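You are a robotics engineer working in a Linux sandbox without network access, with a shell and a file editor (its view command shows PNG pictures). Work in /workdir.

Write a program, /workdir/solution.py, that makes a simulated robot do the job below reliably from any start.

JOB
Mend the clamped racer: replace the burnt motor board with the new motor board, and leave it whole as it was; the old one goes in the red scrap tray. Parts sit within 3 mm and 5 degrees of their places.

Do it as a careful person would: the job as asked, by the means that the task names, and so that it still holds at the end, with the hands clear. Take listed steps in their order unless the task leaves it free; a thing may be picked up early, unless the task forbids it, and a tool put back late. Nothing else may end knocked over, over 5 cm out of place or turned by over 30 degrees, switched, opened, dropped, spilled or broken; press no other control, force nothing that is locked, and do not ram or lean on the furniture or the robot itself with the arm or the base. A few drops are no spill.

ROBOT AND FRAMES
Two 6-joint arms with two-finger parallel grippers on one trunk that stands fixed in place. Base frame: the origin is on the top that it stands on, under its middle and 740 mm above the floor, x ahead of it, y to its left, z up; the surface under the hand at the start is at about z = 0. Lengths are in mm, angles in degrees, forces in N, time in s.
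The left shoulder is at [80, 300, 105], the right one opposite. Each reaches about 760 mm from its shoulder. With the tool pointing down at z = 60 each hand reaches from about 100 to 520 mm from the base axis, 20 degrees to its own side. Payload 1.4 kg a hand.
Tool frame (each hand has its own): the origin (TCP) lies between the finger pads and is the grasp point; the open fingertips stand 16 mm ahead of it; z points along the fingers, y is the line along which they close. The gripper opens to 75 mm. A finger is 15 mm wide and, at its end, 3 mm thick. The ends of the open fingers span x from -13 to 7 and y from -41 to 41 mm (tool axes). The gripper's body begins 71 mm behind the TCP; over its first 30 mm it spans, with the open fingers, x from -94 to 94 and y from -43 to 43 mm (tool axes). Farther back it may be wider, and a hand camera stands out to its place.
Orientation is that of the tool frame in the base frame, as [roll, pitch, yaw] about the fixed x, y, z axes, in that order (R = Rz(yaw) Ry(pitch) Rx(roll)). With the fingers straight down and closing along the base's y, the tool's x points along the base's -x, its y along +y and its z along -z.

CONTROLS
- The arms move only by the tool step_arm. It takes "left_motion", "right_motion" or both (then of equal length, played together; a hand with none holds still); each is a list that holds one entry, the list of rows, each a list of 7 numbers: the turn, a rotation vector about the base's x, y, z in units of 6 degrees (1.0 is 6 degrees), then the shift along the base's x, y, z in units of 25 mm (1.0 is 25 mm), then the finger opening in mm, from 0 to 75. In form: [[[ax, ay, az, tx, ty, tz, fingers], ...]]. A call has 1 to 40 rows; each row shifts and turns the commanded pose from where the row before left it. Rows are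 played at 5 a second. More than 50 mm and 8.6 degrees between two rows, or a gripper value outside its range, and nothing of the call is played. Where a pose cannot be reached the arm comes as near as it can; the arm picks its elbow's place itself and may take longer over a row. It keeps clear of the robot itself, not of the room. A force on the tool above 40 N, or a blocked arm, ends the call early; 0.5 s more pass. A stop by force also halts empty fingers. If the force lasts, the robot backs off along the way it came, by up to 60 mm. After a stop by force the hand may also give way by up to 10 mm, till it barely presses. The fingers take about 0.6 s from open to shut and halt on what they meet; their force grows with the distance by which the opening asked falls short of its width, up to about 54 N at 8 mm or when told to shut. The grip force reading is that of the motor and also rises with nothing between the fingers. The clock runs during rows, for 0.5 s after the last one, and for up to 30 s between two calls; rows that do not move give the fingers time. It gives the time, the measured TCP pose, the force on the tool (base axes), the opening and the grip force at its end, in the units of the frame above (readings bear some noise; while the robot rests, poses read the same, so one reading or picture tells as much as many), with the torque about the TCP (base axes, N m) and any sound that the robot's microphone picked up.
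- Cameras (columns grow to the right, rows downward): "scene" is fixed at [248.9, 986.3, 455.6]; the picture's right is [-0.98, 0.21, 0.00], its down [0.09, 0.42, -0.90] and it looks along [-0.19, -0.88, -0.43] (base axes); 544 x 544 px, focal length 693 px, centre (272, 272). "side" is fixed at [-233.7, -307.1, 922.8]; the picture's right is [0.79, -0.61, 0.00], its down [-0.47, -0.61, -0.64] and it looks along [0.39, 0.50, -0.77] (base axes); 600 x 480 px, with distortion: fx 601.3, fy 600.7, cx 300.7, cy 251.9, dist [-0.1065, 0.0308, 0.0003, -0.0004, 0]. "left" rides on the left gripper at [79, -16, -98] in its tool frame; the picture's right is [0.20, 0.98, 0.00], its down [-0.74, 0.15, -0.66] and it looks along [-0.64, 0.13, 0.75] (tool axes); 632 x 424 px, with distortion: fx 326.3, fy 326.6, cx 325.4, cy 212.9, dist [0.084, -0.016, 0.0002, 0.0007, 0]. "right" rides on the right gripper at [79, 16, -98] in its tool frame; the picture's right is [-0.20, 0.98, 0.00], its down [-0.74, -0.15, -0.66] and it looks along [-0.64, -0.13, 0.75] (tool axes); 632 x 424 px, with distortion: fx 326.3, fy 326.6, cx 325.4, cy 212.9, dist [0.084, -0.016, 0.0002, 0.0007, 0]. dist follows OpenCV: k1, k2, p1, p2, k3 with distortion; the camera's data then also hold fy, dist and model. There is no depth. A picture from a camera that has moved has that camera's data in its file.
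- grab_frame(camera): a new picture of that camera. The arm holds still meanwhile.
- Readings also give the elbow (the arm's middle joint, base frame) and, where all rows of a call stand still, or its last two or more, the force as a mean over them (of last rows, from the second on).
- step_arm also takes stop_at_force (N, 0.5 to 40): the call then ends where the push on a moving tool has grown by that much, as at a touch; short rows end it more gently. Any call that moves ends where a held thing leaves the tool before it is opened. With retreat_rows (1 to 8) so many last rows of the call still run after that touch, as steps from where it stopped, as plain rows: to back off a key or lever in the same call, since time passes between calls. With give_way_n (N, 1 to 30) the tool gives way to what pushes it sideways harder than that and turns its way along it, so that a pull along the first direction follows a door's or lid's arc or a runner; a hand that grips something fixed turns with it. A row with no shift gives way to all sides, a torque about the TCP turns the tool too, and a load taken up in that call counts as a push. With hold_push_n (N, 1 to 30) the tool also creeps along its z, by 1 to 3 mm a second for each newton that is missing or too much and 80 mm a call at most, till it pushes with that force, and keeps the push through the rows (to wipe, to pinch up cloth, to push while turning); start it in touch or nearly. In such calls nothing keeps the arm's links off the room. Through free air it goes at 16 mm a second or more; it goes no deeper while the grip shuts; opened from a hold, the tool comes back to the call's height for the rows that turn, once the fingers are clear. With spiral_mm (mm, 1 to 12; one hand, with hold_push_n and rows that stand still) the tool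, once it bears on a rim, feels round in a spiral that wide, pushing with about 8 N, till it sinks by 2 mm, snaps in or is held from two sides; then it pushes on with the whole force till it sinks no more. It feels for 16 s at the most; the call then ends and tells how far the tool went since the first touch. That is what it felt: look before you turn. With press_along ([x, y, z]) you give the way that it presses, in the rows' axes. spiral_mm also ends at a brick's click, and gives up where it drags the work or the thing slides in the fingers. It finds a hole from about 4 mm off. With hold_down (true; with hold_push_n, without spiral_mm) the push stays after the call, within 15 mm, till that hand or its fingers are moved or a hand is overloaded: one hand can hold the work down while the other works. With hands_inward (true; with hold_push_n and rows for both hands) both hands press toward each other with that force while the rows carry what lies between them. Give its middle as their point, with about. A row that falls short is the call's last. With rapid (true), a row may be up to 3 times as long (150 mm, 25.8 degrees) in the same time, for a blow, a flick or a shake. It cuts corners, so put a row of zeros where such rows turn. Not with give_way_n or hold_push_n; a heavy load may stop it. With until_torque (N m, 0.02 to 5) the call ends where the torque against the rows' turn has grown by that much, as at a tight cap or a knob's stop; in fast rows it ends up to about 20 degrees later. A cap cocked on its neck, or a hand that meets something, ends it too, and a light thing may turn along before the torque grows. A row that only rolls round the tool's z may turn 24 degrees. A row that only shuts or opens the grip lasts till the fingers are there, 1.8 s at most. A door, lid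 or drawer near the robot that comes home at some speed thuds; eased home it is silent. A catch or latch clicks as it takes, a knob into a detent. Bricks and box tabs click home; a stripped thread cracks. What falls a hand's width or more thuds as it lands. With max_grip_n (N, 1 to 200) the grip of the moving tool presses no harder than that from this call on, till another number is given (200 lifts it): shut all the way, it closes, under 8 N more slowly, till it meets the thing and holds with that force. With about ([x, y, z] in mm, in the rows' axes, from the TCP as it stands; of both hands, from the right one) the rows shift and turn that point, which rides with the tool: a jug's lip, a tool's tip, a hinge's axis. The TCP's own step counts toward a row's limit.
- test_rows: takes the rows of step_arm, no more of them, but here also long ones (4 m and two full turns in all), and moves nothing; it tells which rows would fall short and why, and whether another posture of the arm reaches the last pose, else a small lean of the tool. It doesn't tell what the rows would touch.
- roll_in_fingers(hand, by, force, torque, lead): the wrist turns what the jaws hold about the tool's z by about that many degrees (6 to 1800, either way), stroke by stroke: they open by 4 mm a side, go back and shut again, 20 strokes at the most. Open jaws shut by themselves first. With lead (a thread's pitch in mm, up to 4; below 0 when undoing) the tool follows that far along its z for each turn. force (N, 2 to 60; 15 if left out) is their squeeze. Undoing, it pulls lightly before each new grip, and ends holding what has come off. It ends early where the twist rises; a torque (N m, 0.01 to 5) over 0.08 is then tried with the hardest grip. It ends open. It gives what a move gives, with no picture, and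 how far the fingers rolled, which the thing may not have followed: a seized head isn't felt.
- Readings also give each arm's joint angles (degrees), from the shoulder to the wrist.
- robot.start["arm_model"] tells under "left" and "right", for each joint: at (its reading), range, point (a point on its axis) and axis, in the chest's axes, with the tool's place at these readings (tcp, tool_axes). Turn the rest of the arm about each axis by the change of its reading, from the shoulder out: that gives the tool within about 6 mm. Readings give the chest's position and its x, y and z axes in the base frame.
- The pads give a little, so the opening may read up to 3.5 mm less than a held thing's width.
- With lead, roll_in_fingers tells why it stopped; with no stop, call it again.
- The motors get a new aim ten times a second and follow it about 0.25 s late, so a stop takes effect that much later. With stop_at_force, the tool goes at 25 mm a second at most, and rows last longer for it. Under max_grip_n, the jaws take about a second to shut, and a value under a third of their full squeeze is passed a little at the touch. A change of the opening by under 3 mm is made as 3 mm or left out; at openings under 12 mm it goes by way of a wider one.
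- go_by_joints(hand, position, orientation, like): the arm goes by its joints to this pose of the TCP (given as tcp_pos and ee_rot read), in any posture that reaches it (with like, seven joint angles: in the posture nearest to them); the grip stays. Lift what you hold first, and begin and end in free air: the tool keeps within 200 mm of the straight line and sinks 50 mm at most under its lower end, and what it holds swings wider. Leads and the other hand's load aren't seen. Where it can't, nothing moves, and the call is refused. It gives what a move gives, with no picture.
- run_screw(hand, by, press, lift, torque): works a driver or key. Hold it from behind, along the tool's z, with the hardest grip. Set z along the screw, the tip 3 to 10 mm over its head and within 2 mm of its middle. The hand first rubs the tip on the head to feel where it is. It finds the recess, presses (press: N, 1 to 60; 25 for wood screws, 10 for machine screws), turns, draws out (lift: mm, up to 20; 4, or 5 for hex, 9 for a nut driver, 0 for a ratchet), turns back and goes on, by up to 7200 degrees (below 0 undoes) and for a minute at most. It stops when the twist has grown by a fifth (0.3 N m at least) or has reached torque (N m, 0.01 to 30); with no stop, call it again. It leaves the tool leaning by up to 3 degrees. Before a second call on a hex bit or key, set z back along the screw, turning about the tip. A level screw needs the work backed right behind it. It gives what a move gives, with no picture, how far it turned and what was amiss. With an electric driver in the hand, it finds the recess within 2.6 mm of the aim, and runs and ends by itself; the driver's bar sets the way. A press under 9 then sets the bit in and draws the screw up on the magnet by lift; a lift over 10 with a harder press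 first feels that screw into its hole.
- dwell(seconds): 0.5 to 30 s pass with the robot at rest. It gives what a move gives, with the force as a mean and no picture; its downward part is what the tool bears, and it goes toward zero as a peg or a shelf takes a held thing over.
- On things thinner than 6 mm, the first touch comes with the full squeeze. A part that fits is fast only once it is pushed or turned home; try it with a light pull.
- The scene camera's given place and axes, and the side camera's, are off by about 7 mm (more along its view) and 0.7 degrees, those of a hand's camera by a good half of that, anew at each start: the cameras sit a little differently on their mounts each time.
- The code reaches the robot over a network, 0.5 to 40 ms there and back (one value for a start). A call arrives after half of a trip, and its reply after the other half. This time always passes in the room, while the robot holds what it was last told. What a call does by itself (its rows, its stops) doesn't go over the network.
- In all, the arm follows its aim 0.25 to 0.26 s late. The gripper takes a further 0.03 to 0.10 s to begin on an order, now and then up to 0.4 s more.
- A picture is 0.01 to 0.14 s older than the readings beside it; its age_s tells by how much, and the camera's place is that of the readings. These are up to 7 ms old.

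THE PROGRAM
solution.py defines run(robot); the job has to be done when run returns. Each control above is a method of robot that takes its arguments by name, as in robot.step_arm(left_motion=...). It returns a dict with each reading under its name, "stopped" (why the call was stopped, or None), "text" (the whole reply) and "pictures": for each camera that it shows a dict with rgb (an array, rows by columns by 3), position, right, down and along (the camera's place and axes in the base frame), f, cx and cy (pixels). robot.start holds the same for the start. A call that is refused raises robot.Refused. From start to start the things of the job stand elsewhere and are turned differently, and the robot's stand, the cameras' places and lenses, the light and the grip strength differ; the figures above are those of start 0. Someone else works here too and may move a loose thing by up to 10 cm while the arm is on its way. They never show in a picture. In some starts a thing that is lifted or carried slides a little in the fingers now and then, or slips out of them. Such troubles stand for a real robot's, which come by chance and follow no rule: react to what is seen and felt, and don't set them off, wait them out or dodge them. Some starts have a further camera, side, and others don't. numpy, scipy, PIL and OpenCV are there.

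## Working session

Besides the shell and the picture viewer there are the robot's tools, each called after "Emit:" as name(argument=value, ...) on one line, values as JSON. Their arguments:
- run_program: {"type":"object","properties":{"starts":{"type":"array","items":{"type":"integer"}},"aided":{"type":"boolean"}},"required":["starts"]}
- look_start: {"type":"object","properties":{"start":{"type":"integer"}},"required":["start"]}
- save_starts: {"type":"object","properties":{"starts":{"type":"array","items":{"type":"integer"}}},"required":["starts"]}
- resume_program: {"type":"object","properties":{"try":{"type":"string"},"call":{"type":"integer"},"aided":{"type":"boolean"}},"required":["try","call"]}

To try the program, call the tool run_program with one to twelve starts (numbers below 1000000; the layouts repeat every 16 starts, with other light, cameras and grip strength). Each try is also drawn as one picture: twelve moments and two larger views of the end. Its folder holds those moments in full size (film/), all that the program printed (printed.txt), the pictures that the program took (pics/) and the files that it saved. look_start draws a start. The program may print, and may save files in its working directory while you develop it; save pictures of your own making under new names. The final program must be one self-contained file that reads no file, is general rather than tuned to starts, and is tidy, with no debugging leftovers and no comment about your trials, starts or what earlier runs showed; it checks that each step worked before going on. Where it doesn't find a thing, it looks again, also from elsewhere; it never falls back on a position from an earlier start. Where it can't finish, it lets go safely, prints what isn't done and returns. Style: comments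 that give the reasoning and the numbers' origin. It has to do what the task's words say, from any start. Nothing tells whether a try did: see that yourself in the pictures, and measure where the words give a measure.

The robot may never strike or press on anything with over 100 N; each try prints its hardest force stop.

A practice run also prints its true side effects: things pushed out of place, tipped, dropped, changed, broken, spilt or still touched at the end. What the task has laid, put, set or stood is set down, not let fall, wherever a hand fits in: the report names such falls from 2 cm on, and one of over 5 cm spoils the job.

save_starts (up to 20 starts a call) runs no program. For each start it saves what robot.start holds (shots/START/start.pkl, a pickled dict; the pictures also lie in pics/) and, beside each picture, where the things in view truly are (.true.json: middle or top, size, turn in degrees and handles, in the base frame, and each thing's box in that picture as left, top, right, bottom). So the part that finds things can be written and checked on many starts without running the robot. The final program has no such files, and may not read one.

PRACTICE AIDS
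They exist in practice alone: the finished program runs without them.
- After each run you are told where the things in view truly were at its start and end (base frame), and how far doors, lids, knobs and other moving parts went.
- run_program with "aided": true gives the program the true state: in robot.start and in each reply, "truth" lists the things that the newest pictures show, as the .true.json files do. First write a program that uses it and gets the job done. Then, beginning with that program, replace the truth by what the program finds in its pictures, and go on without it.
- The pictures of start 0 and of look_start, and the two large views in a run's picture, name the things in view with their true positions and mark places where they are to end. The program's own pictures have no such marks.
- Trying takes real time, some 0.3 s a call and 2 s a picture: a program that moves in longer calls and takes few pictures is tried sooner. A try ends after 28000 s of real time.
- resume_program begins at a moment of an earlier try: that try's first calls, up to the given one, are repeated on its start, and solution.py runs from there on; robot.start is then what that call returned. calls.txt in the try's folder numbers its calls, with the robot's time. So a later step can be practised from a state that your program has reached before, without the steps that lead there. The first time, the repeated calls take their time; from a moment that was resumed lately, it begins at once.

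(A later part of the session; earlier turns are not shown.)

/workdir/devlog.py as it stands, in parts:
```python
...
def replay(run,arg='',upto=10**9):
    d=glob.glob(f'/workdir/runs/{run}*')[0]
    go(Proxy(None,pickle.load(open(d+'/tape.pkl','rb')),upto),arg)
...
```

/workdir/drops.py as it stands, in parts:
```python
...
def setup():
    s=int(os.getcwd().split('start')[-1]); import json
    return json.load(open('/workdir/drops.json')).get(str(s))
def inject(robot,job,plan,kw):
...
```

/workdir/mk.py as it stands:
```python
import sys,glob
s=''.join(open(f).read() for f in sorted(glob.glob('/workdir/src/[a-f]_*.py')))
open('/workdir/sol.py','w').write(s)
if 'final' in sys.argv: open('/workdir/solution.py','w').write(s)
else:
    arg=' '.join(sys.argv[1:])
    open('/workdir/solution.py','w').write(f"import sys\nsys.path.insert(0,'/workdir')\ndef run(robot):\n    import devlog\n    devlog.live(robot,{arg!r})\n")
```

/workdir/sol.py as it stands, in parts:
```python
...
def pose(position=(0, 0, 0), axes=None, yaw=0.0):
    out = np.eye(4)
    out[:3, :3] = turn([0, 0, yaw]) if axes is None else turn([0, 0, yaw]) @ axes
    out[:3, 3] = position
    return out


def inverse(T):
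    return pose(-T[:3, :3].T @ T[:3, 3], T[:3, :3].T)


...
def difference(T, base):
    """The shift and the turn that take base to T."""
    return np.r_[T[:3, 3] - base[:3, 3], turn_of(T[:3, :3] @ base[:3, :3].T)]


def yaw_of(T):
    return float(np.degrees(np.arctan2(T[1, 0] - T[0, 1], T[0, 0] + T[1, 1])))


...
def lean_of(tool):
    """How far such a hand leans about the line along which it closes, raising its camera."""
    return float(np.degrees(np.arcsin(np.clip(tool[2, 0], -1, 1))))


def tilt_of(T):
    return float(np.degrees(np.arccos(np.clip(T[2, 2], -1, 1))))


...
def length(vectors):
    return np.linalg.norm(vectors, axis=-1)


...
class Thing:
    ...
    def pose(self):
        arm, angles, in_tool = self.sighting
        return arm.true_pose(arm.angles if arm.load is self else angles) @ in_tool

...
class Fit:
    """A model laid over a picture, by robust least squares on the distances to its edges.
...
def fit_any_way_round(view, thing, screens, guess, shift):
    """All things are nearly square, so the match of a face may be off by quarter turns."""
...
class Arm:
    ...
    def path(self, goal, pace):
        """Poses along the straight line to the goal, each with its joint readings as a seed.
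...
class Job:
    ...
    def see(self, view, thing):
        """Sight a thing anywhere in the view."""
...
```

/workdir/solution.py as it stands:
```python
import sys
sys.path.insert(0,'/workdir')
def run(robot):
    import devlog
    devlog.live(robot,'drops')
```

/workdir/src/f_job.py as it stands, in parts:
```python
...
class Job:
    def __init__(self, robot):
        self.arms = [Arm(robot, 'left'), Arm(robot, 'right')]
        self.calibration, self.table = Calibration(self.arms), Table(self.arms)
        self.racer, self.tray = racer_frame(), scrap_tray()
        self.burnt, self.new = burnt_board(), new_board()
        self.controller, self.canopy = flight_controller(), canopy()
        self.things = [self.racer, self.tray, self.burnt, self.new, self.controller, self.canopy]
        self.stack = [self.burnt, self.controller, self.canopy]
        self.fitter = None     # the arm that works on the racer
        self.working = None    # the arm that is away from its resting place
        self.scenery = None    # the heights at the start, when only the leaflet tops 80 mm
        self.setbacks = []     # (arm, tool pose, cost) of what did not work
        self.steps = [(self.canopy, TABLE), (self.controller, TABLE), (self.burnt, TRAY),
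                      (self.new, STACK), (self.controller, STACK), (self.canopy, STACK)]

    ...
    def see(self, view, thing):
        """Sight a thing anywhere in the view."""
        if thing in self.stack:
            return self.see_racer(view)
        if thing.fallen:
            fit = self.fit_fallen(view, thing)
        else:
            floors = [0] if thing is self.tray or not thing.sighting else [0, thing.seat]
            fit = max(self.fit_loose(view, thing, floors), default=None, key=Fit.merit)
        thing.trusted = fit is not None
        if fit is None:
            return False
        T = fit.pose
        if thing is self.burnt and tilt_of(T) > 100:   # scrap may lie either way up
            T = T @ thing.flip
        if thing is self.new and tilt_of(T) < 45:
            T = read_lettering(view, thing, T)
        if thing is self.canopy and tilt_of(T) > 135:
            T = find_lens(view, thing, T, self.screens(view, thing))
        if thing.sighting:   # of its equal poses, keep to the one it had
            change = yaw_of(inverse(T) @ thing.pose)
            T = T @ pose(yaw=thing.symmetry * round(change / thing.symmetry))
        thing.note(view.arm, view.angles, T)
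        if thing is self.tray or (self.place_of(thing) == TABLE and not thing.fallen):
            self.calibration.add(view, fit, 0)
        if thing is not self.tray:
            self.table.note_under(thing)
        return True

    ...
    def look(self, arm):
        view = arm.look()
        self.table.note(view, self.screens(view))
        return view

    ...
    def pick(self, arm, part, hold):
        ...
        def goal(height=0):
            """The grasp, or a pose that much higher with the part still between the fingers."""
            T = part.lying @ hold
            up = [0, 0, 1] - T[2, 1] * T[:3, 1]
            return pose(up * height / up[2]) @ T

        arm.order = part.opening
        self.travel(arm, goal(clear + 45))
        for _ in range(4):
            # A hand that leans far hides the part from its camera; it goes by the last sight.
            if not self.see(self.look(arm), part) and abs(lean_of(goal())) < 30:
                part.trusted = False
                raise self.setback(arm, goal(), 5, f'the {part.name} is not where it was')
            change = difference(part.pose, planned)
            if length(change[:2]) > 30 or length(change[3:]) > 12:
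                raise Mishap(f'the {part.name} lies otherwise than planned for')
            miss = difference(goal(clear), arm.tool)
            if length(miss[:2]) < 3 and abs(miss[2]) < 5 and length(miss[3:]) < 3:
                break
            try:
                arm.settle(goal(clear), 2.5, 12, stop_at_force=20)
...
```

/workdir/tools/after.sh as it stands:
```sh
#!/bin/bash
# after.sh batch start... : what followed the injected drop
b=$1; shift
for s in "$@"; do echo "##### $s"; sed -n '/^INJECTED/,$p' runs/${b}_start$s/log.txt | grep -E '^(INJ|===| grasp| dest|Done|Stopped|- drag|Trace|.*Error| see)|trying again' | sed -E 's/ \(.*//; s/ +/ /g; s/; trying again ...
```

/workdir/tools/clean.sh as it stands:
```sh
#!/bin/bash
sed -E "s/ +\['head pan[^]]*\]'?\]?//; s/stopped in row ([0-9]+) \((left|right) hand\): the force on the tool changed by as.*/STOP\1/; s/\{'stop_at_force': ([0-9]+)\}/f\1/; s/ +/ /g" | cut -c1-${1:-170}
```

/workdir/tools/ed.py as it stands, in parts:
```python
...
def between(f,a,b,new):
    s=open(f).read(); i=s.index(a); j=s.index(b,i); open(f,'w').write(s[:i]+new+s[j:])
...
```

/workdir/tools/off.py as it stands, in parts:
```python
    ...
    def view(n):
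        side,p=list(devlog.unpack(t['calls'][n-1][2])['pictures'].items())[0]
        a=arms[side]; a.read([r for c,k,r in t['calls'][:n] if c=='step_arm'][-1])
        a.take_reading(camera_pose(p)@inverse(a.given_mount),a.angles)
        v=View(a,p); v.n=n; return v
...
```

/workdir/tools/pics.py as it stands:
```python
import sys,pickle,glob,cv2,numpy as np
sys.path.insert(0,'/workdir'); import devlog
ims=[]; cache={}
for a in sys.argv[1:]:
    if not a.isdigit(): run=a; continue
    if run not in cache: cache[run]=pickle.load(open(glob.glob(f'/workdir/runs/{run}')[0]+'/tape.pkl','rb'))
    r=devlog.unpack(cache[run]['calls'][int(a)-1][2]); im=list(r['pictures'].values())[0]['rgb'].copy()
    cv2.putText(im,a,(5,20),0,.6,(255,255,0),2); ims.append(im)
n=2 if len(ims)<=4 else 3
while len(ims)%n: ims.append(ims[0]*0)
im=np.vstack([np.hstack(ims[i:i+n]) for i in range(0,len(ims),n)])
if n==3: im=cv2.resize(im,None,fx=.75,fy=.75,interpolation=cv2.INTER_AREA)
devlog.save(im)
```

```bash
cd /workdir; N=60 tools/after.sh 037 202 181 | sed -E 's/the \. lies otherwise than planned for/OTHER/g; s/grasp //g; s/see#//g; s/dest on the table/dest/g' | cut -c1-2300; sed -n '/^INJECTED/q;p' runs/037_start182/log.txt | grep -B7 'met something' | tools/clean.sh 130
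```

```text
##### 202
INJECTED . [3, 'S', 70] height 78|the . left the fingers!| 98 . [254 79 9] yaw -91 tilt 178| right 0 lean 40 wl -40 wrist 25 rest 90| 104 . [240 90 12] yaw -0 tilt 176|OTHER!|- drag .| 118 . [276 39 9] yaw 177 tilt 179| left 0 lean 40 wl -40 wrist 48 rest 90| 122 . [275 35 12] yaw 88 tilt 177|OTHER!| right 180 lean 40 wl -39 wrist 32 rest 90| 129 . [264 50 12. ] yaw 89 tilt 176| 132 . [263 48 11] yaw 89 tilt 176| dest [ 186 -127 21. ] yaw -75 tilt 90|the place for the . is out of reach!| dest [217 -95 21. ] yaw -60 tilt 90| NO x2| 154 . [220 -94 18] yaw 132 tilt 88| right 180 lean -42 wl 47 wrist -112 rest 4| 157 . [ 218 -106. 15] yaw -148 tilt 79|OTHER!| right -90 lean -42 wl 36 wrist 74 rest 4| 161 . [ 220 -106 16] yaw -178 tilt 85|OTHER!| left 180 lean 42 wl -43 wrist 13 rest 4| 168 . [ 233. -114 26] yaw -16 tilt 90|OTHER!| right 180 lean -42 wl 49 wrist -109 rest 4| NO x1| 179 . [216 -99 20] yaw -17 tilt 88|OTHER!| right 180 lean 42 wl -46 wrist 68 rest 4| NO x1| 186 . [221 -97 19. ] yaw 152 tilt 88|OTHER!| right 180 lean -42 wl 47 wrist -111 rest 4| 190 . [216 -96 19] yaw -46 tilt 93| 192 . [ 214 -105 19] yaw -147 tilt 79|OTHER!| left 90 lean 42 wl -36 wrist 17 rest 4| 199 . [ 235 -111 26] yaw -151 tilt 90|OTHER!| right 90 lean -42 wl 49 wrist -109 rest 4| NO x1| 208 . [216 -99 20] yaw -21 tilt 88|OTHER!| right 180 lean 42 wl -46 wrist 68 rest 4| 212 . [220 -88 26] yaw -76 tilt 115|OTHER!|- drag .| 221 . [218 -96 22. ] yaw 30 tilt 92| right -90 lean -42 wl 51 wrist -111 rest 4| 224 . [215 -95 23] yaw 121 tilt 96|OTHER!|- drag .| 234 . [210 -89. -1] yaw -49 tilt 0| left 0 lean 0 wl 1 wrist 20 rest 0| 238 . [ 221 -103. 0] yaw -50 tilt 1| 240 . [ 223 -103 0] yaw -50 tilt 1|
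##### 181
INJECTED . [3, 'S', 90] height 82|the . left the fingers!| 114 . [285 -12. 12] yaw 47 tilt 174| right 90 lean 16 wl -20 wrist 86 rest 180| NO x1|the . is not where it was!| NO x1| 123 . [298 -9 12] yaw -44 tilt 175| right 0 lean 0 wl 3 wrist -95 rest 180| NO x1|the . is not where it was!| NO x1| 131 . [298 -8 12] yaw -43 tilt 175| left 0 lean 0 wl 3 wrist 8 rest 180| NO x1|the . is not where it was!| NO x1| 141 . [297 -9 12] yaw -43 tilt 176| right 180 lean -8 wl 11 wrist -94 rest 180| NO x1|the . is not where it was!| NO x1| 149 . [298 -9 12] yaw -43 tilt 176| left 0 lean 0 wl 3 wrist 9 rest 180| NO x1|the . is not where it was!| NO x1| 159 . [298 -9 12] yaw -43 tilt 176| right 0 lean 16 wl -20 wrist 86 rest 180| NO x1|the . is not where it was!| NO x1| 167 . [299 -8 13] yaw -43 tilt 177| left 0 lean 0 wl 3 wrist 8 rest 180| NO x1|the . is not where it was!| NO x1| 177 . [299 -9 12] yaw -43 tilt 176| right 180 lean -8 wl 11 wrist -94 rest 180| NO x1|the . is not where it was!| NO x1| 185 . [299 -9. 12] yaw -43 tilt 176| right 0 lean 8 wl -11 wrist 86 rest 180| NO x1|the . is not where it was!| NO x1| 193 . [300 -10 13] yaw -44 tilt 176| right 0 lean 8 wl -11 wrist 86 rest 180| NO x1|the . is not where it was!| NO x1| 201 . [300 -10 13] yaw -43 tilt 175| left 0 lean 0 wl 4 wrist 8 rest 180| NO x1|the . is not where it was!| NO x1| 211 . [298. -9 12] yaw -43 tilt 175| right 180 lean -8 wl 12 wrist -94 rest 180| NO x1|
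 see#97 new motor board NO (0.55/118 0.57/104 0.55/118 0.57/104)
 #98 t164.2 l n5 d[ 0.9 1.8 -50.4] f20 p[ 57.5 -131.7 32.6] F[ 0.2 -0.6 1.8] gap 60.1/0.1 
 #99 t165.0 l n1 d[ 1.4 -1.1 -7.8] f20 p[ 58.8 -132.5 25.9] F[0. 0.5 3.4] gap 60.1/0.0 
 see#100 new motor board NO (0.37/79 0.45/55 0.36/78 0.45/55)
 #101 t167.0 l n4 d[ -1.2 0.6 -14.2] f8 p[ 57.7 -132.7 25.6] F[-0.6 4.4 9.6] gap 59.7/0.2 
 #102 t168.5 l n4 d[ 1.2 -0.2 -13.7] f8 p[ 58.1 -131.5 26.7] F[-0.6 -0.6 1.9] gap 60.1/0.0 STOP4
 lower -> 14.8
the fingers met something beside the new motor board; trying again
```

```bash
cd /workdir; sed -n '/^INJECTED/q;p' runs/037_start182/log.txt | sed -n '/=== bring new/,$p' | grep -E ' grasp| see|trying| dest|lower' | head -16 | cut -c1-130; grep -h 'see.*new motor' runs/037_start182/log.txt | head -1 | cut -c1-100; for f in runs/033_*; do grep -H ' grasp' $f/log.txt | grep -vE 'lean -?[08] ' | cut -c10-90; done; python tools/pics.py 037_start182 97 100
```

```text
 grasp left -90 lean -32 world lean -28 wrist -22 rest 0
 see#97 new motor board NO (0.55/118 0.57/104 0.55/118 0.57/104)
 see#100 new motor board NO (0.37/79 0.45/55 0.36/78 0.45/55)
 lower -> 14.8
the fingers met something beside the new motor board; trying again
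 see#104 new motor board [ 120.8 -170.7    5.8] yaw 177.1 tilt 1.2 (0.87/203 0.54/108 0.87/203 0.54/108)
 grasp right 180 lean 0 world lean 0 wrist -68 rest 0
 see#111 new motor board [ 119.3 -163.1    0.3] yaw 176.6 tilt 0.7 (1.00/229)
 see#113 new motor board [ 118.7 -163.2    0.4] yaw 176.9 tilt 0.7 (0.97/254)
 lower -> 0.2
 dest on the table [  92. -100.    0.] yaw -120.3 tilt 0.0
 lower -> 2.5
 see#125 new motor board [ 93.1 -99.7   1.6] yaw -119.7 tilt 0.5 (0.95/222)
 grasp left 0 lean 0 world lean 0 wrist -34 rest 0
 see#129 new motor board [  93.5 -104.6    2.8] yaw -120.1 tilt 0.8 (0.98/200)
 see#132 new motor board [  92.7 -105.7    1.8] yaw -120.2 tilt 2.1 (0.99/242)
 see#17 new motor board [  58.  -140.5   -9. ] yaw -23.2 tilt 4.7 (0.67/38 0.50/38 0.67/38 0.50/38 0
start133/log.txt: grasp right 0 lean 24 world lean 24 wrist 1 rest 0
start134/log.txt: grasp left -90 lean -24 world lean -22 wrist -22 rest 0
start134/log.txt: grasp left 90 lean -16 world lean -17 wrist -16 rest 0
start134/log.txt: grasp left 0 lean -16 world lean -16 wrist -20 rest 0
start143/log.txt: grasp left 180 lean -16 world lean -18 wrist 60 rest 0
```

View /tmp/m.png

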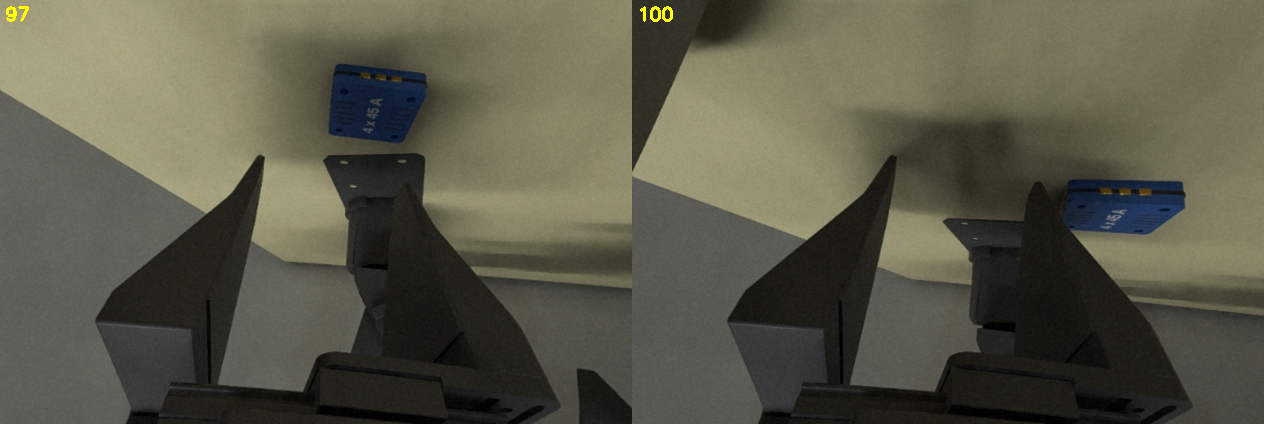

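```bash
cd /workdir; python - <<'EOF'
from tools.ed import *
sub(F,"""            # A hand that leans far hides the part from its camera; it goes by the last sight.
            if not self.see(self.look(arm), part) and abs(lean_of(goal())) < 30:
                part.trusted = False
""","""            # A fallen part may be hidden from here, but was just seen from close by.
            if not self.see(self.look(arm), part) and not part.fallen:
                part.trusted = False
""")
sub(F,"""            change = yaw_of(inverse(T) @ thing.pose)
            T = T @ pose(yaw=thing.symmetry * round(change / thing.symmetry))
""","""            step = 90 if thing is not self.canopy and tilt_of(T) > 60 else thing.symmetry
            T = T @ pose(yaw=step * round(yaw_of(inverse(T) @ thing.pose) / step))
""")
sub(F,"""        if thing.sighting:   # of its equal poses, keep to the one it had
""","""        # Of its equal poses, keep to the one it had; a board's nose only counts once it is top up.
        if thing.sighting:
""")
import json
json.dump({"177":[5,"S",45],"181":[3,"S",90],"202":[3,"S",70],"208":[3,"S",75],"209":[2,"S",60],"214":[5,"S",65]},open('drops.json','w'))
EOF
python mk.py drops; awk 'length>100{print FILENAME":"FNR": "$0}' src/*.py | cut -c1-150; rm -rf runs/*/pics
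```

```text
(no output)
```

Emit:
run_program(starts=[177,181,202,208,209,214])

```text
start 177: the program ran to its end; ended at 412 s after 246 calls; force stops 0; side effects: none; picture: runs/038_start177/film.png
truly, at the start (base frame, mm): new motor board middle [197.0, -140.0, 5.0], turned 102.0 degrees; drone canopy middle [197.0, 60.0, 58.0], turned -90.0 degrees; red scrap tray top [200.0, 350.0, 4.0], turned -90.0 degrees; scrap tray middle [200.0, 350.0, 13.0], turned -90.0 degrees; glue gun middle [565.0, -460.0, 18.0], turned -86.0 degrees; leaflet middle [495.0, 112.0, 133.0], turned -81.0 degrees; duct tape middle [565.0, 580.0, 24.0], turned -94.0 degrees
truly, at the end (base frame, mm): new motor board middle [205.0, 60.0, 49.0], turned -90.0 degrees; drone canopy middle [197.0, 60.0, 58.0], turned -89.0 degrees; burnt motor board middle [197.0, 362.0, 9.0], turned 0.0 degrees; red scrap tray top [200.0, 350.0, 4.0], turned -90.0 degrees; scrap tray middle [200.0, 350.0, 13.0], turned -90.0 degrees; leaflet middle [495.0, 112.0, 133.0], turned -81.0 degrees; glue gun middle [565.0, -460.0, 18.0], turned -86.0 degrees; duct tape middle [565.0, 580.0, 24.0], turned -94.0 degrees
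the flight controller left the fingers; trying again
Done: the new motor board is in the racer, the burnt one in the tray.

start 181: the program ran to its end; ended at 552 s after 321 calls; force stops 0; side effects: none; picture: runs/038_start181/film.png
truly, at the start (base frame, mm): new motor board middle [126.0, -192.0, 5.0], turned -30.0 degrees; drone canopy middle [247.0, 60.0, 58.0], turned -90.0 degrees; red scrap tray top [250.0, 350.0, 4.0], turned -90.0 degrees; scrap tray middle [250.0, 350.0, 13.0], turned -90.0 degrees; leaflet middle [505.0, 179.0, 133.0], turned -86.0 degrees; glue gun middle [615.0, -460.0, 18.0], turned -86.0 degrees; duct tape middle [615.0, 580.0, 24.0], turned -94.0 degrees
truly, at the end (base frame, mm): new motor board middle [255.0, 60.0, 49.0], turned -90.0 degrees; drone canopy middle [247.0, 60.0, 58.0], turned -91.0 degrees; burnt motor board middle [249.0, 361.0, 9.0], turned -91.0 degrees; red scrap tray top [250.0, 350.0, 4.0], turned -90.0 degrees; scrap tray middle [250.0, 350.0, 13.0], turned -90.0 degrees; leaflet middle [505.0, 179.0, 133.0], turned -86.0 degrees; glue gun middle [615.0, -460.0, 18.0], turned -86.0 degrees
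the new motor board left the fingers; trying again
the new motor board lies otherwise than planned for; trying again
Done: the new motor board is in the racer, the burnt one in the tray.

start 202: the program ran to its end; ended at 293 s after 188 calls; force stops 0; side effects: none; picture: runs/038_start202/film.png
truly, at the start (base frame, mm): new motor board middle [140.0, -126.0, 5.0], turned -166.0 degrees; drone canopy middle [247.0, 160.0, 58.0], turned -90.0 degrees; red scrap tray top [250.0, 450.0, 4.0], turned -90.0 degrees; leaflet middle [519.0, 266.0, 133.0], turned -107.0 degrees; scrap tray middle [250.0, 450.0, 13.0], turned -90.0 degrees; glue gun middle [615.0, -360.0, 18.0], turned -86.0 degrees
truly, at the end (base frame, mm): new motor board middle [255.0, 160.0, 49.0], turned -90.0 degrees; drone canopy middle [247.0, 160.0, 58.0], turned -90.0 degrees; burnt motor board middle [248.0, 451.0, 9.0], turned -90.0 degrees; red scrap tray top [250.0, 450.0, 4.0], turned -90.0 degrees; scrap tray middle [250.0, 450.0, 13.0], turned -90.0 degrees; leaflet middle [519.0, 266.0, 133.0], turned -107.0 degrees; glue gun middle [615.0, -360.0, 18.0], turned -86.0 degrees
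the new motor board left the fingers; trying again
Done: the new motor board is in the racer, the burnt one in the tray.

start 208: the program ran to its end; ended at 349 s after 213 calls; force stops 0; side effects: none; picture: runs/038_start208/film.png
truly, at the start (base frame, mm): new motor board middle [151.0, 14.0, 5.0], turned -95.0 degrees; drone canopy middle [197.0, 160.0, 58.0], turned -90.0 degrees; red scrap tray top [200.0, 450.0, 4.0], turned -90.0 degrees; leaflet middle [404.0, 237.0, 133.0], turned -92.0 degrees; glue gun middle [565.0, -360.0, 18.0], turned -86.0 degrees; scrap tray middle [200.0, 450.0, 13.0], turned -90.0 degrees
truly, at the end (base frame, mm): new motor board middle [205.0, 160.0, 49.0], turned -90.0 degrees; drone canopy middle [197.0, 160.0, 58.0], turned -90.0 degrees; burnt motor board middle [197.0, 450.0, 9.0], turned -90.0 degrees; red scrap tray top [200.0, 450.0, 4.0], turned -90.0 degrees; scrap tray middle [200.0, 450.0, 13.0], turned -90.0 degrees; leaflet middle [404.0, 237.0, 133.0], turned -92.0 degrees; glue gun middle [565.0, -360.0, 18.0], turned -86.0 degrees
the new motor board left the fingers; trying again
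Done: the new motor board is in the racer, the burnt one in the tray.

start 209: the program ran to its end; ended at 498 s after 297 calls; force stops 0; side effects: none; picture: runs/038_start209/film.png
truly, at the start (base frame, mm): new motor board middle [197.0, -140.0, 5.0], turned 102.0 degrees; drone canopy middle [197.0, 60.0, 58.0], turned -90.0 degrees; red scrap tray top [200.0, 350.0, 4.0], turned -90.0 degrees; scrap tray middle [200.0, 350.0, 13.0], turned -90.0 degrees; glue gun middle [565.0, -460.0, 18.0], turned -86.0 degrees; leaflet middle [495.0, 112.0, 133.0], turned -81.0 degrees; duct tape middle [565.0, 580.0, 24.0], turned -94.0 degrees
truly, at the end (base frame, mm): new motor board middle [205.0, 61.0, 49.0], turned -90.0 degrees; drone canopy middle [197.0, 60.0, 58.0], turned -90.0 degrees; burnt motor board middle [197.0, 361.0, 9.0], turned 1.0 degrees; red scrap tray top [200.0, 350.0, 4.0], turned -90.0 degrees; scrap tray middle [200.0, 350.0, 13.0], turned -90.0 degrees; leaflet middle [495.0, 112.0, 133.0], turned -81.0 degrees; glue gun middle [565.0, -460.0, 18.0], turned -86.0 degrees; duct tape middle [565.0, 580.0, 24.0], turned -94.0 degrees
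 controller left the fingers; trying again
the fingers met something beside the flight controller; trying again
the fingers met something beside the flight controller; trying again
Done: the new motor board is in the racer, the burnt one in the tray.

start 214: the program ran to its end; ended at 430 s after 325 calls; force stops 0; side effects: none; picture: runs/038_start214/film.png
truly, at the start (base frame, mm): new motor board middle [67.0, -147.0, 5.0], turned 74.0 degrees; drone canopy middle [197.0, 60.0, 58.0], turned -90.0 degrees; red scrap tray top [200.0, 350.0, 4.0], turned -90.0 degrees; scrap tray middle [200.0, 350.0, 13.0], turned -90.0 degrees; glue gun middle [565.0, -460.0, 18.0], turned -86.0 degrees; leaflet middle [450.0, -11.0, 133.0], turned -92.0 degrees; duct tape middle [565.0, 580.0, 24.0], turned -94.0 degrees
truly, at the end (base frame, mm): new motor board middle [205.0, 60.0, 49.0], turned -90.0 degrees; drone canopy middle [197.0, 60.0, 58.0], turned -90.0 degrees; burnt motor board middle [196.0, 361.0, 9.0], turned -105.0 degrees; red scrap tray top [200.0, 350.0, 4.0], turned -90.0 degrees; scrap tray middle [200.0, 350.0, 13.0], turned -90.0 degrees; leaflet middle [450.0, -11.0, 133.0], turned -92.0 degrees; glue gun middle [565.0, -460.0, 18.0], turned -86.0 degrees; duct tape middle [565.0, 580.0, 24.0], turned -94.0 degrees
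rying again
the new motor board is not where it was; trying again
the new motor board is not where it was; trying again
the hand does not get over the new motor board; trying again
Done: the new motor board is in the racer, the burnt one in the tray.
```

```bash
cd /workdir; sed -n '/=== bring new/,/=== bring fl/p' runs/038_start214/log.txt | grep -E ' grasp| see|trying| dest|lower' | head -44 | sed -E 's/new motor board/./; s/ +/ /g' | cut -c1-110; for f in runs/03[3-8]_start{134,150,182}/log.txt runs/02[5-7]_start{22,38,54,70}/log.txt; do [ -f $f ] && echo $f $(sed -n '/=== bring new/,/=== bring fl/p' $f | grep -E ' grasp|trying' | sed -E 's/(the )?new motor board/./; s/; trying again/!/; s/world lean.*//; s/ grasp//' | cut -c1-40); done
```

```text
 grasp left 90 lean -8 world lean -8 wrist -17 rest 0
 see#104 . [ 66. -154.4 3.8] yaw 163.9 tilt 1.1 (0.95/200)
 see#108 . NO (0.52/122 0.57/122 0.52/123 0.57/122)
the . is not where it was; trying again
 see#110 . NO (0.52/111 0.60/122 0.52/111 0.60/122)
 see#113 . [ 67.2 -144.3 0.4] yaw 164.4 tilt 0.1 (0.98/162)
 grasp left 90 lean -8 world lean -8 wrist -17 rest 0
 see#137 . [ 66.6 -155.3 2.8] yaw 164.2 tilt 0.9 (0.96/200)
 see#141 . NO (0.50/119 0.57/120 0.50/120 0.57/120)
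the . is not where it was; trying again
 see#143 . NO (0.49/115 0.57/120 0.49/115 0.57/120)
 see#146 . [ 67.4 -144.4 0. ] yaw 164.4 tilt 0.4 (0.99/168)
 grasp left 90 lean -8 world lean -8 wrist -17 rest 0
 see#171 . [ 66.2 -155.7 2.1] yaw 164.0 tilt 0.9 (0.95/198)
 see#175 . [ 66. -156.2 1.1] yaw 164.1 tilt 0.8 (0.89/212 0.57/122 0.89/212 0.57/122)
 see#179 . [ 66.1 -156.2 1. ] yaw 164.1 tilt 0.9 (0.89/213 0.58/124 0.89/213 0.58/124)
 see#183 . [ 66.2 -156.2 0.8] yaw 164.1 tilt 0.8 (0.89/213 0.58/123 0.89/213 0.58/123)
the hand does not get over the .; trying again
 grasp left 90 lean -16 world lean -17 wrist -17 rest 0
 see#214 . [ 66.4 -157.8 1.6] yaw 164.1 tilt 0.8 (0.88/188 0.56/113 0.88/188 0.56/113)
 see#217 . [ 67.5 -157.8 1.4] yaw 164.4 tilt 0.8 (0.88/220 0.56/122 0.88/220 0.56/122)
 lower -> 0.9
 dest on the table [ 92. 476. 0.] yaw 30.2 tilt 0.0
 lower -> 3.6
 see#232 . [ 88.7 470.7 4.1] yaw 30.4 tilt 1.9 (0.89/202 0.56/117 0.89/202 0.56/117)
 grasp left 0 lean 0 world lean 1 wrist -50 rest 0
 see#235 . [ 89. 470.6 3.1] yaw 30.2 tilt 2.3 (0.95/189)
 see#238 . [ 88.9 470.8 2.5] yaw 30.2 tilt 1.6 (0.97/232)
 lower -> 0.5
 dest on the racer 
 lower -> 1.1
 see#257 . [207.4 54.8 42.9] yaw -0.1 tilt 0.2 (0.98/188)
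runs/033_start134/log.txt left -90 lean -24 . lies otherwise than planned for! left 90 lean -16 left 0 lean 0 . left the fingers! left 0 lean 0
runs/034_start150/log.txt right 90 lean 0 . lies otherwise than planned for! left 90 lean -16 left 0 lean 0
runs/036_start182/log.txt right 180 lean 32 left 0 lean -8
runs/037_start182/log.txt left -90 lean -32 the fingers met something beside .! right 180 lean 0 left 0 lean 0
runs/025_start38/log.txt right -90 lean 0 left 0 lean 0 . stays 23 mm above its seat!
runs/026_start54/log.txt right 90 lean 0 . lies otherwise than planned for! left 90 lean -16 left 0 lean 0
runs/027_start54/log.txt left 180 lean -16 . lies otherwise than planned for! left 90 lean -16 left 0 lean 0
runs/026_start70/log.txt left 180 lean -16 . lies otherwise than planned for! left 90 lean -16 left 0 lean 0 . stays 24 mm above its seat!
```

```bash
cd /workdir; sed -n '/=== bring new/,/=== bring fl/p' runs/038_start214/log.txt | sed -n '3,12p' | tools/clean.sh 210; python tools/seen.py 038_start214 108 110 141 175 217
```

```text
 #97 test left hand would fall short: row 6, 7, 8, 9, 10, 11, 12 (row 6: the arm would meet the robot's body; short by 64.0 mm and
 #98 t185.3 l n7 d[ 33. -44.8 52.9] p[226. 320.1 131.5] F[-1.2 0.2 -1.3] gap 75.0/0.1 
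 #99 test right hand would fall short: row 8, 9, 10, 11 (row 8: the arm would meet the robot's body; short by 35.0 mm and 0.0 degr
 #100 test left hand would fall short: row 5, 6, 7, 8, 9 (row 5: the arm would meet the other arm; short by 14.0 mm and 3.0 degrees
 #101 test right hand would fall short: row 8, 9, 10, 11 (row 8: the arm would meet the robot's body; short by 38.0 mm and 0.0 degr
 #102 test left hand would fall short: row 5 (row 5: the arm would meet the other arm; short by 4.0 mm and 1.0 degrees; another pos
 grasp left 90 lean -8 world lean -8 wrist -17 rest 0
- pick new motor board
 #103 t190.1 l n20 d[-157.3 -463.2 -49.8] p[ 73.2 -145.2 86.7] F[ 0.3 -3.3 0.9] gap 60.0/0.0 
 see#104 new motor board [ 66. -154.4 3.8] yaw 163.9 tilt 1.1 (0.95/200)
214 108 False [('0.57/122', 3, 3), ('0.57/122', 3, 3), ('0.52/123', 0, 3), ('0.52/122', 0, 3)]
214 110 False [('0.60/122', 3, 2), ('0.60/122', 3, 2), ('0.52/111', -1, 3), ('0.52/111', -1, 3)]
214 141 False [('0.57/120', 1, 3), ('0.57/120', 1, 3), ('0.50/120', 1, 2), ('0.50/119', 1, 2)]
214 175 True [('0.89/212', 1, 1), ('0.89/212', 1, 1), ('0.57/122', 1, 2), ('0.57/122', 1, 2)]
214 217 True [('0.88/220', 1, 1), ('0.88/220', 1, 1), ('0.56/122', 1, 3), ('0.56/122', 1, 3)]
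```

View /tmp/m.png

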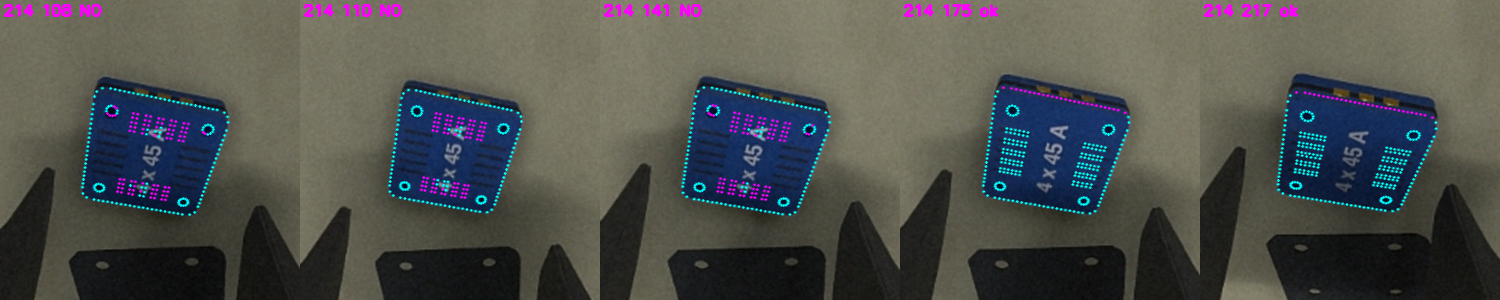

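```bash
cd /workdir; python - <<'EOF'
from tools.ed import *
between(C,'def fit_any_way_round','\n\ndef read_lettering','''def fit_any_way_round(view, thing, screens, guess, shift):
    """All things are nearly square, so the match of a face may be off by quarter turns. A fit
    that is wrong by such a turn still finds the rim, and so makes a good start for the next."""
    best = start = None
    for yaw in range(0, thing.symmetry, 90):
        turned = pose(yaw=yaw)
        fit = Fit(view, thing.outlines, thing.solids, screens, guess @ turned, shift, 4,
                  None if start is None else start @ turned)
        if best is None or fit.match > best.match:
            best, start = fit, fit.pose @ inverse(turned) if fit.match > 0.5 else None
        if not 0.3 < fit.match < 0.9:   # it is something else, or it is right
            break
    return best
''')
EOF
python mk.py; python devlog.py 038_start214 -q | grep -E 'see#10[48]' | cut -c1-150; cat > /tmp/cmp.py <<'EOF'
# replays with the old function deciding, and compares the new one's result
import sys,io,contextlib,numpy as np
sys.path.insert(0,'/workdir'); import devlog,sol
from sol import *
new=sol.fit_any_way_round; res=[]
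def old(view, thing, screens, guess, shift):
    fits=[]
    for yaw in range(0, thing.symmetry, 90):
        fits.append(sol.Fit(view, thing.outlines, thing.solids, screens, guess@pose(yaw=yaw), shift, 4))
        if not 0.3 < fits[-1].match < 0.9: break
    a=max(fits,key=lambda f:f.match)
    if len(fits)>1:
        b=new(view,thing,screens,guess,shift); res.append((view.n,thing.name[:4],round(a.match,2),round(b.match,2),round(float(length(difference(a.pose,b.pose)[3:])))))
    return a
sol.fit_any_way_round=old
for run in sys.argv[1:]:
    res.clear()
    with contextlib.redirect_stdout(io.StringIO()): devlog.replay(run)
    print(run,devlog.PX[0].n,len(res),[tuple(map(str,r)) for r in res if max(r[2:4])>0.6 and (abs(r[2]-r[3])>0.04 or r[4]>20)])
EOF
(python /tmp/cmp.py 038_start214 038_start208 | tr -d "'" ) & (python /tmp/cmp.py 038_start202 038_start177 | tr -d "'"); wait
```

```text
 see#104 new motor board [  66.  -154.4    3.8] yaw 163.9 tilt 1.1 (0.95/200)
 see#108 new motor board [  65.6 -155.5    2.5] yaw 163.9 tilt 0.9 (0.52/122 0.57/122 0.89/211 0.57/122)
038_start202 185 7 [(17, new , 0.89, 0.89, 180)]
038_start177 243 10 [(6, new , 0.61, 0.61, 180), (8, new , 0.69, 0.69, 180)]
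038_start214 322 17 [(8, new , 0.68, 0.68, 180), (108, new , 0.57, 0.89, 90), (110, new , 0.6, 0.93, 90), (141, new , 0.57, 0.89, 90), (143, new , 0.57, 0.89, 90), (179, new , 0.89, 0.89, 180), (214, new , 0.88, 0.88, 180)]
038_start208 210 8 [(19, new , 0.7, 0.7, 180), (87, new , 0.9, 0.9, 180)]
```

```bash
cd /workdir; python - <<'EOF'
from tools.ed import *
sub(F,"# the heights at the start, when only the leaflet tops 80 mm","# the heights as first seen; on the table only the leaflet tops 80")
EOF
python mk.py final; awk 'length>100{print FILENAME":"FNR": "$0}' solution.py; wc solution.py; grep -nE 'open\(|import|devlog|truth|print\(' solution.py; rm -rf src_v3; cp -r src src_v3
```

```text
 1887 11922 93418 solution.py
13:import re
14:from contextlib import suppress
16:import cv2
17:import numpy as np
18:from scipy.ndimage import gaussian_filter1d
19:from scipy.optimize import lsq_linear
20:from scipy.spatial import ConvexHull
21:from scipy.spatial.transform import Rotation
1845:                print(f'{mishap}; trying again')
1882:        print('Done: the new motor board is in the racer, the burnt one in the tray.')
1884:        print(f'Stopped: {reason}.')
1885:        print('Not done:', '; '.join(f'{part.name} {goal}' for part, goal in job.steps))
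1887:        print('Not done: the hand could not be freed and taken clear.')
```

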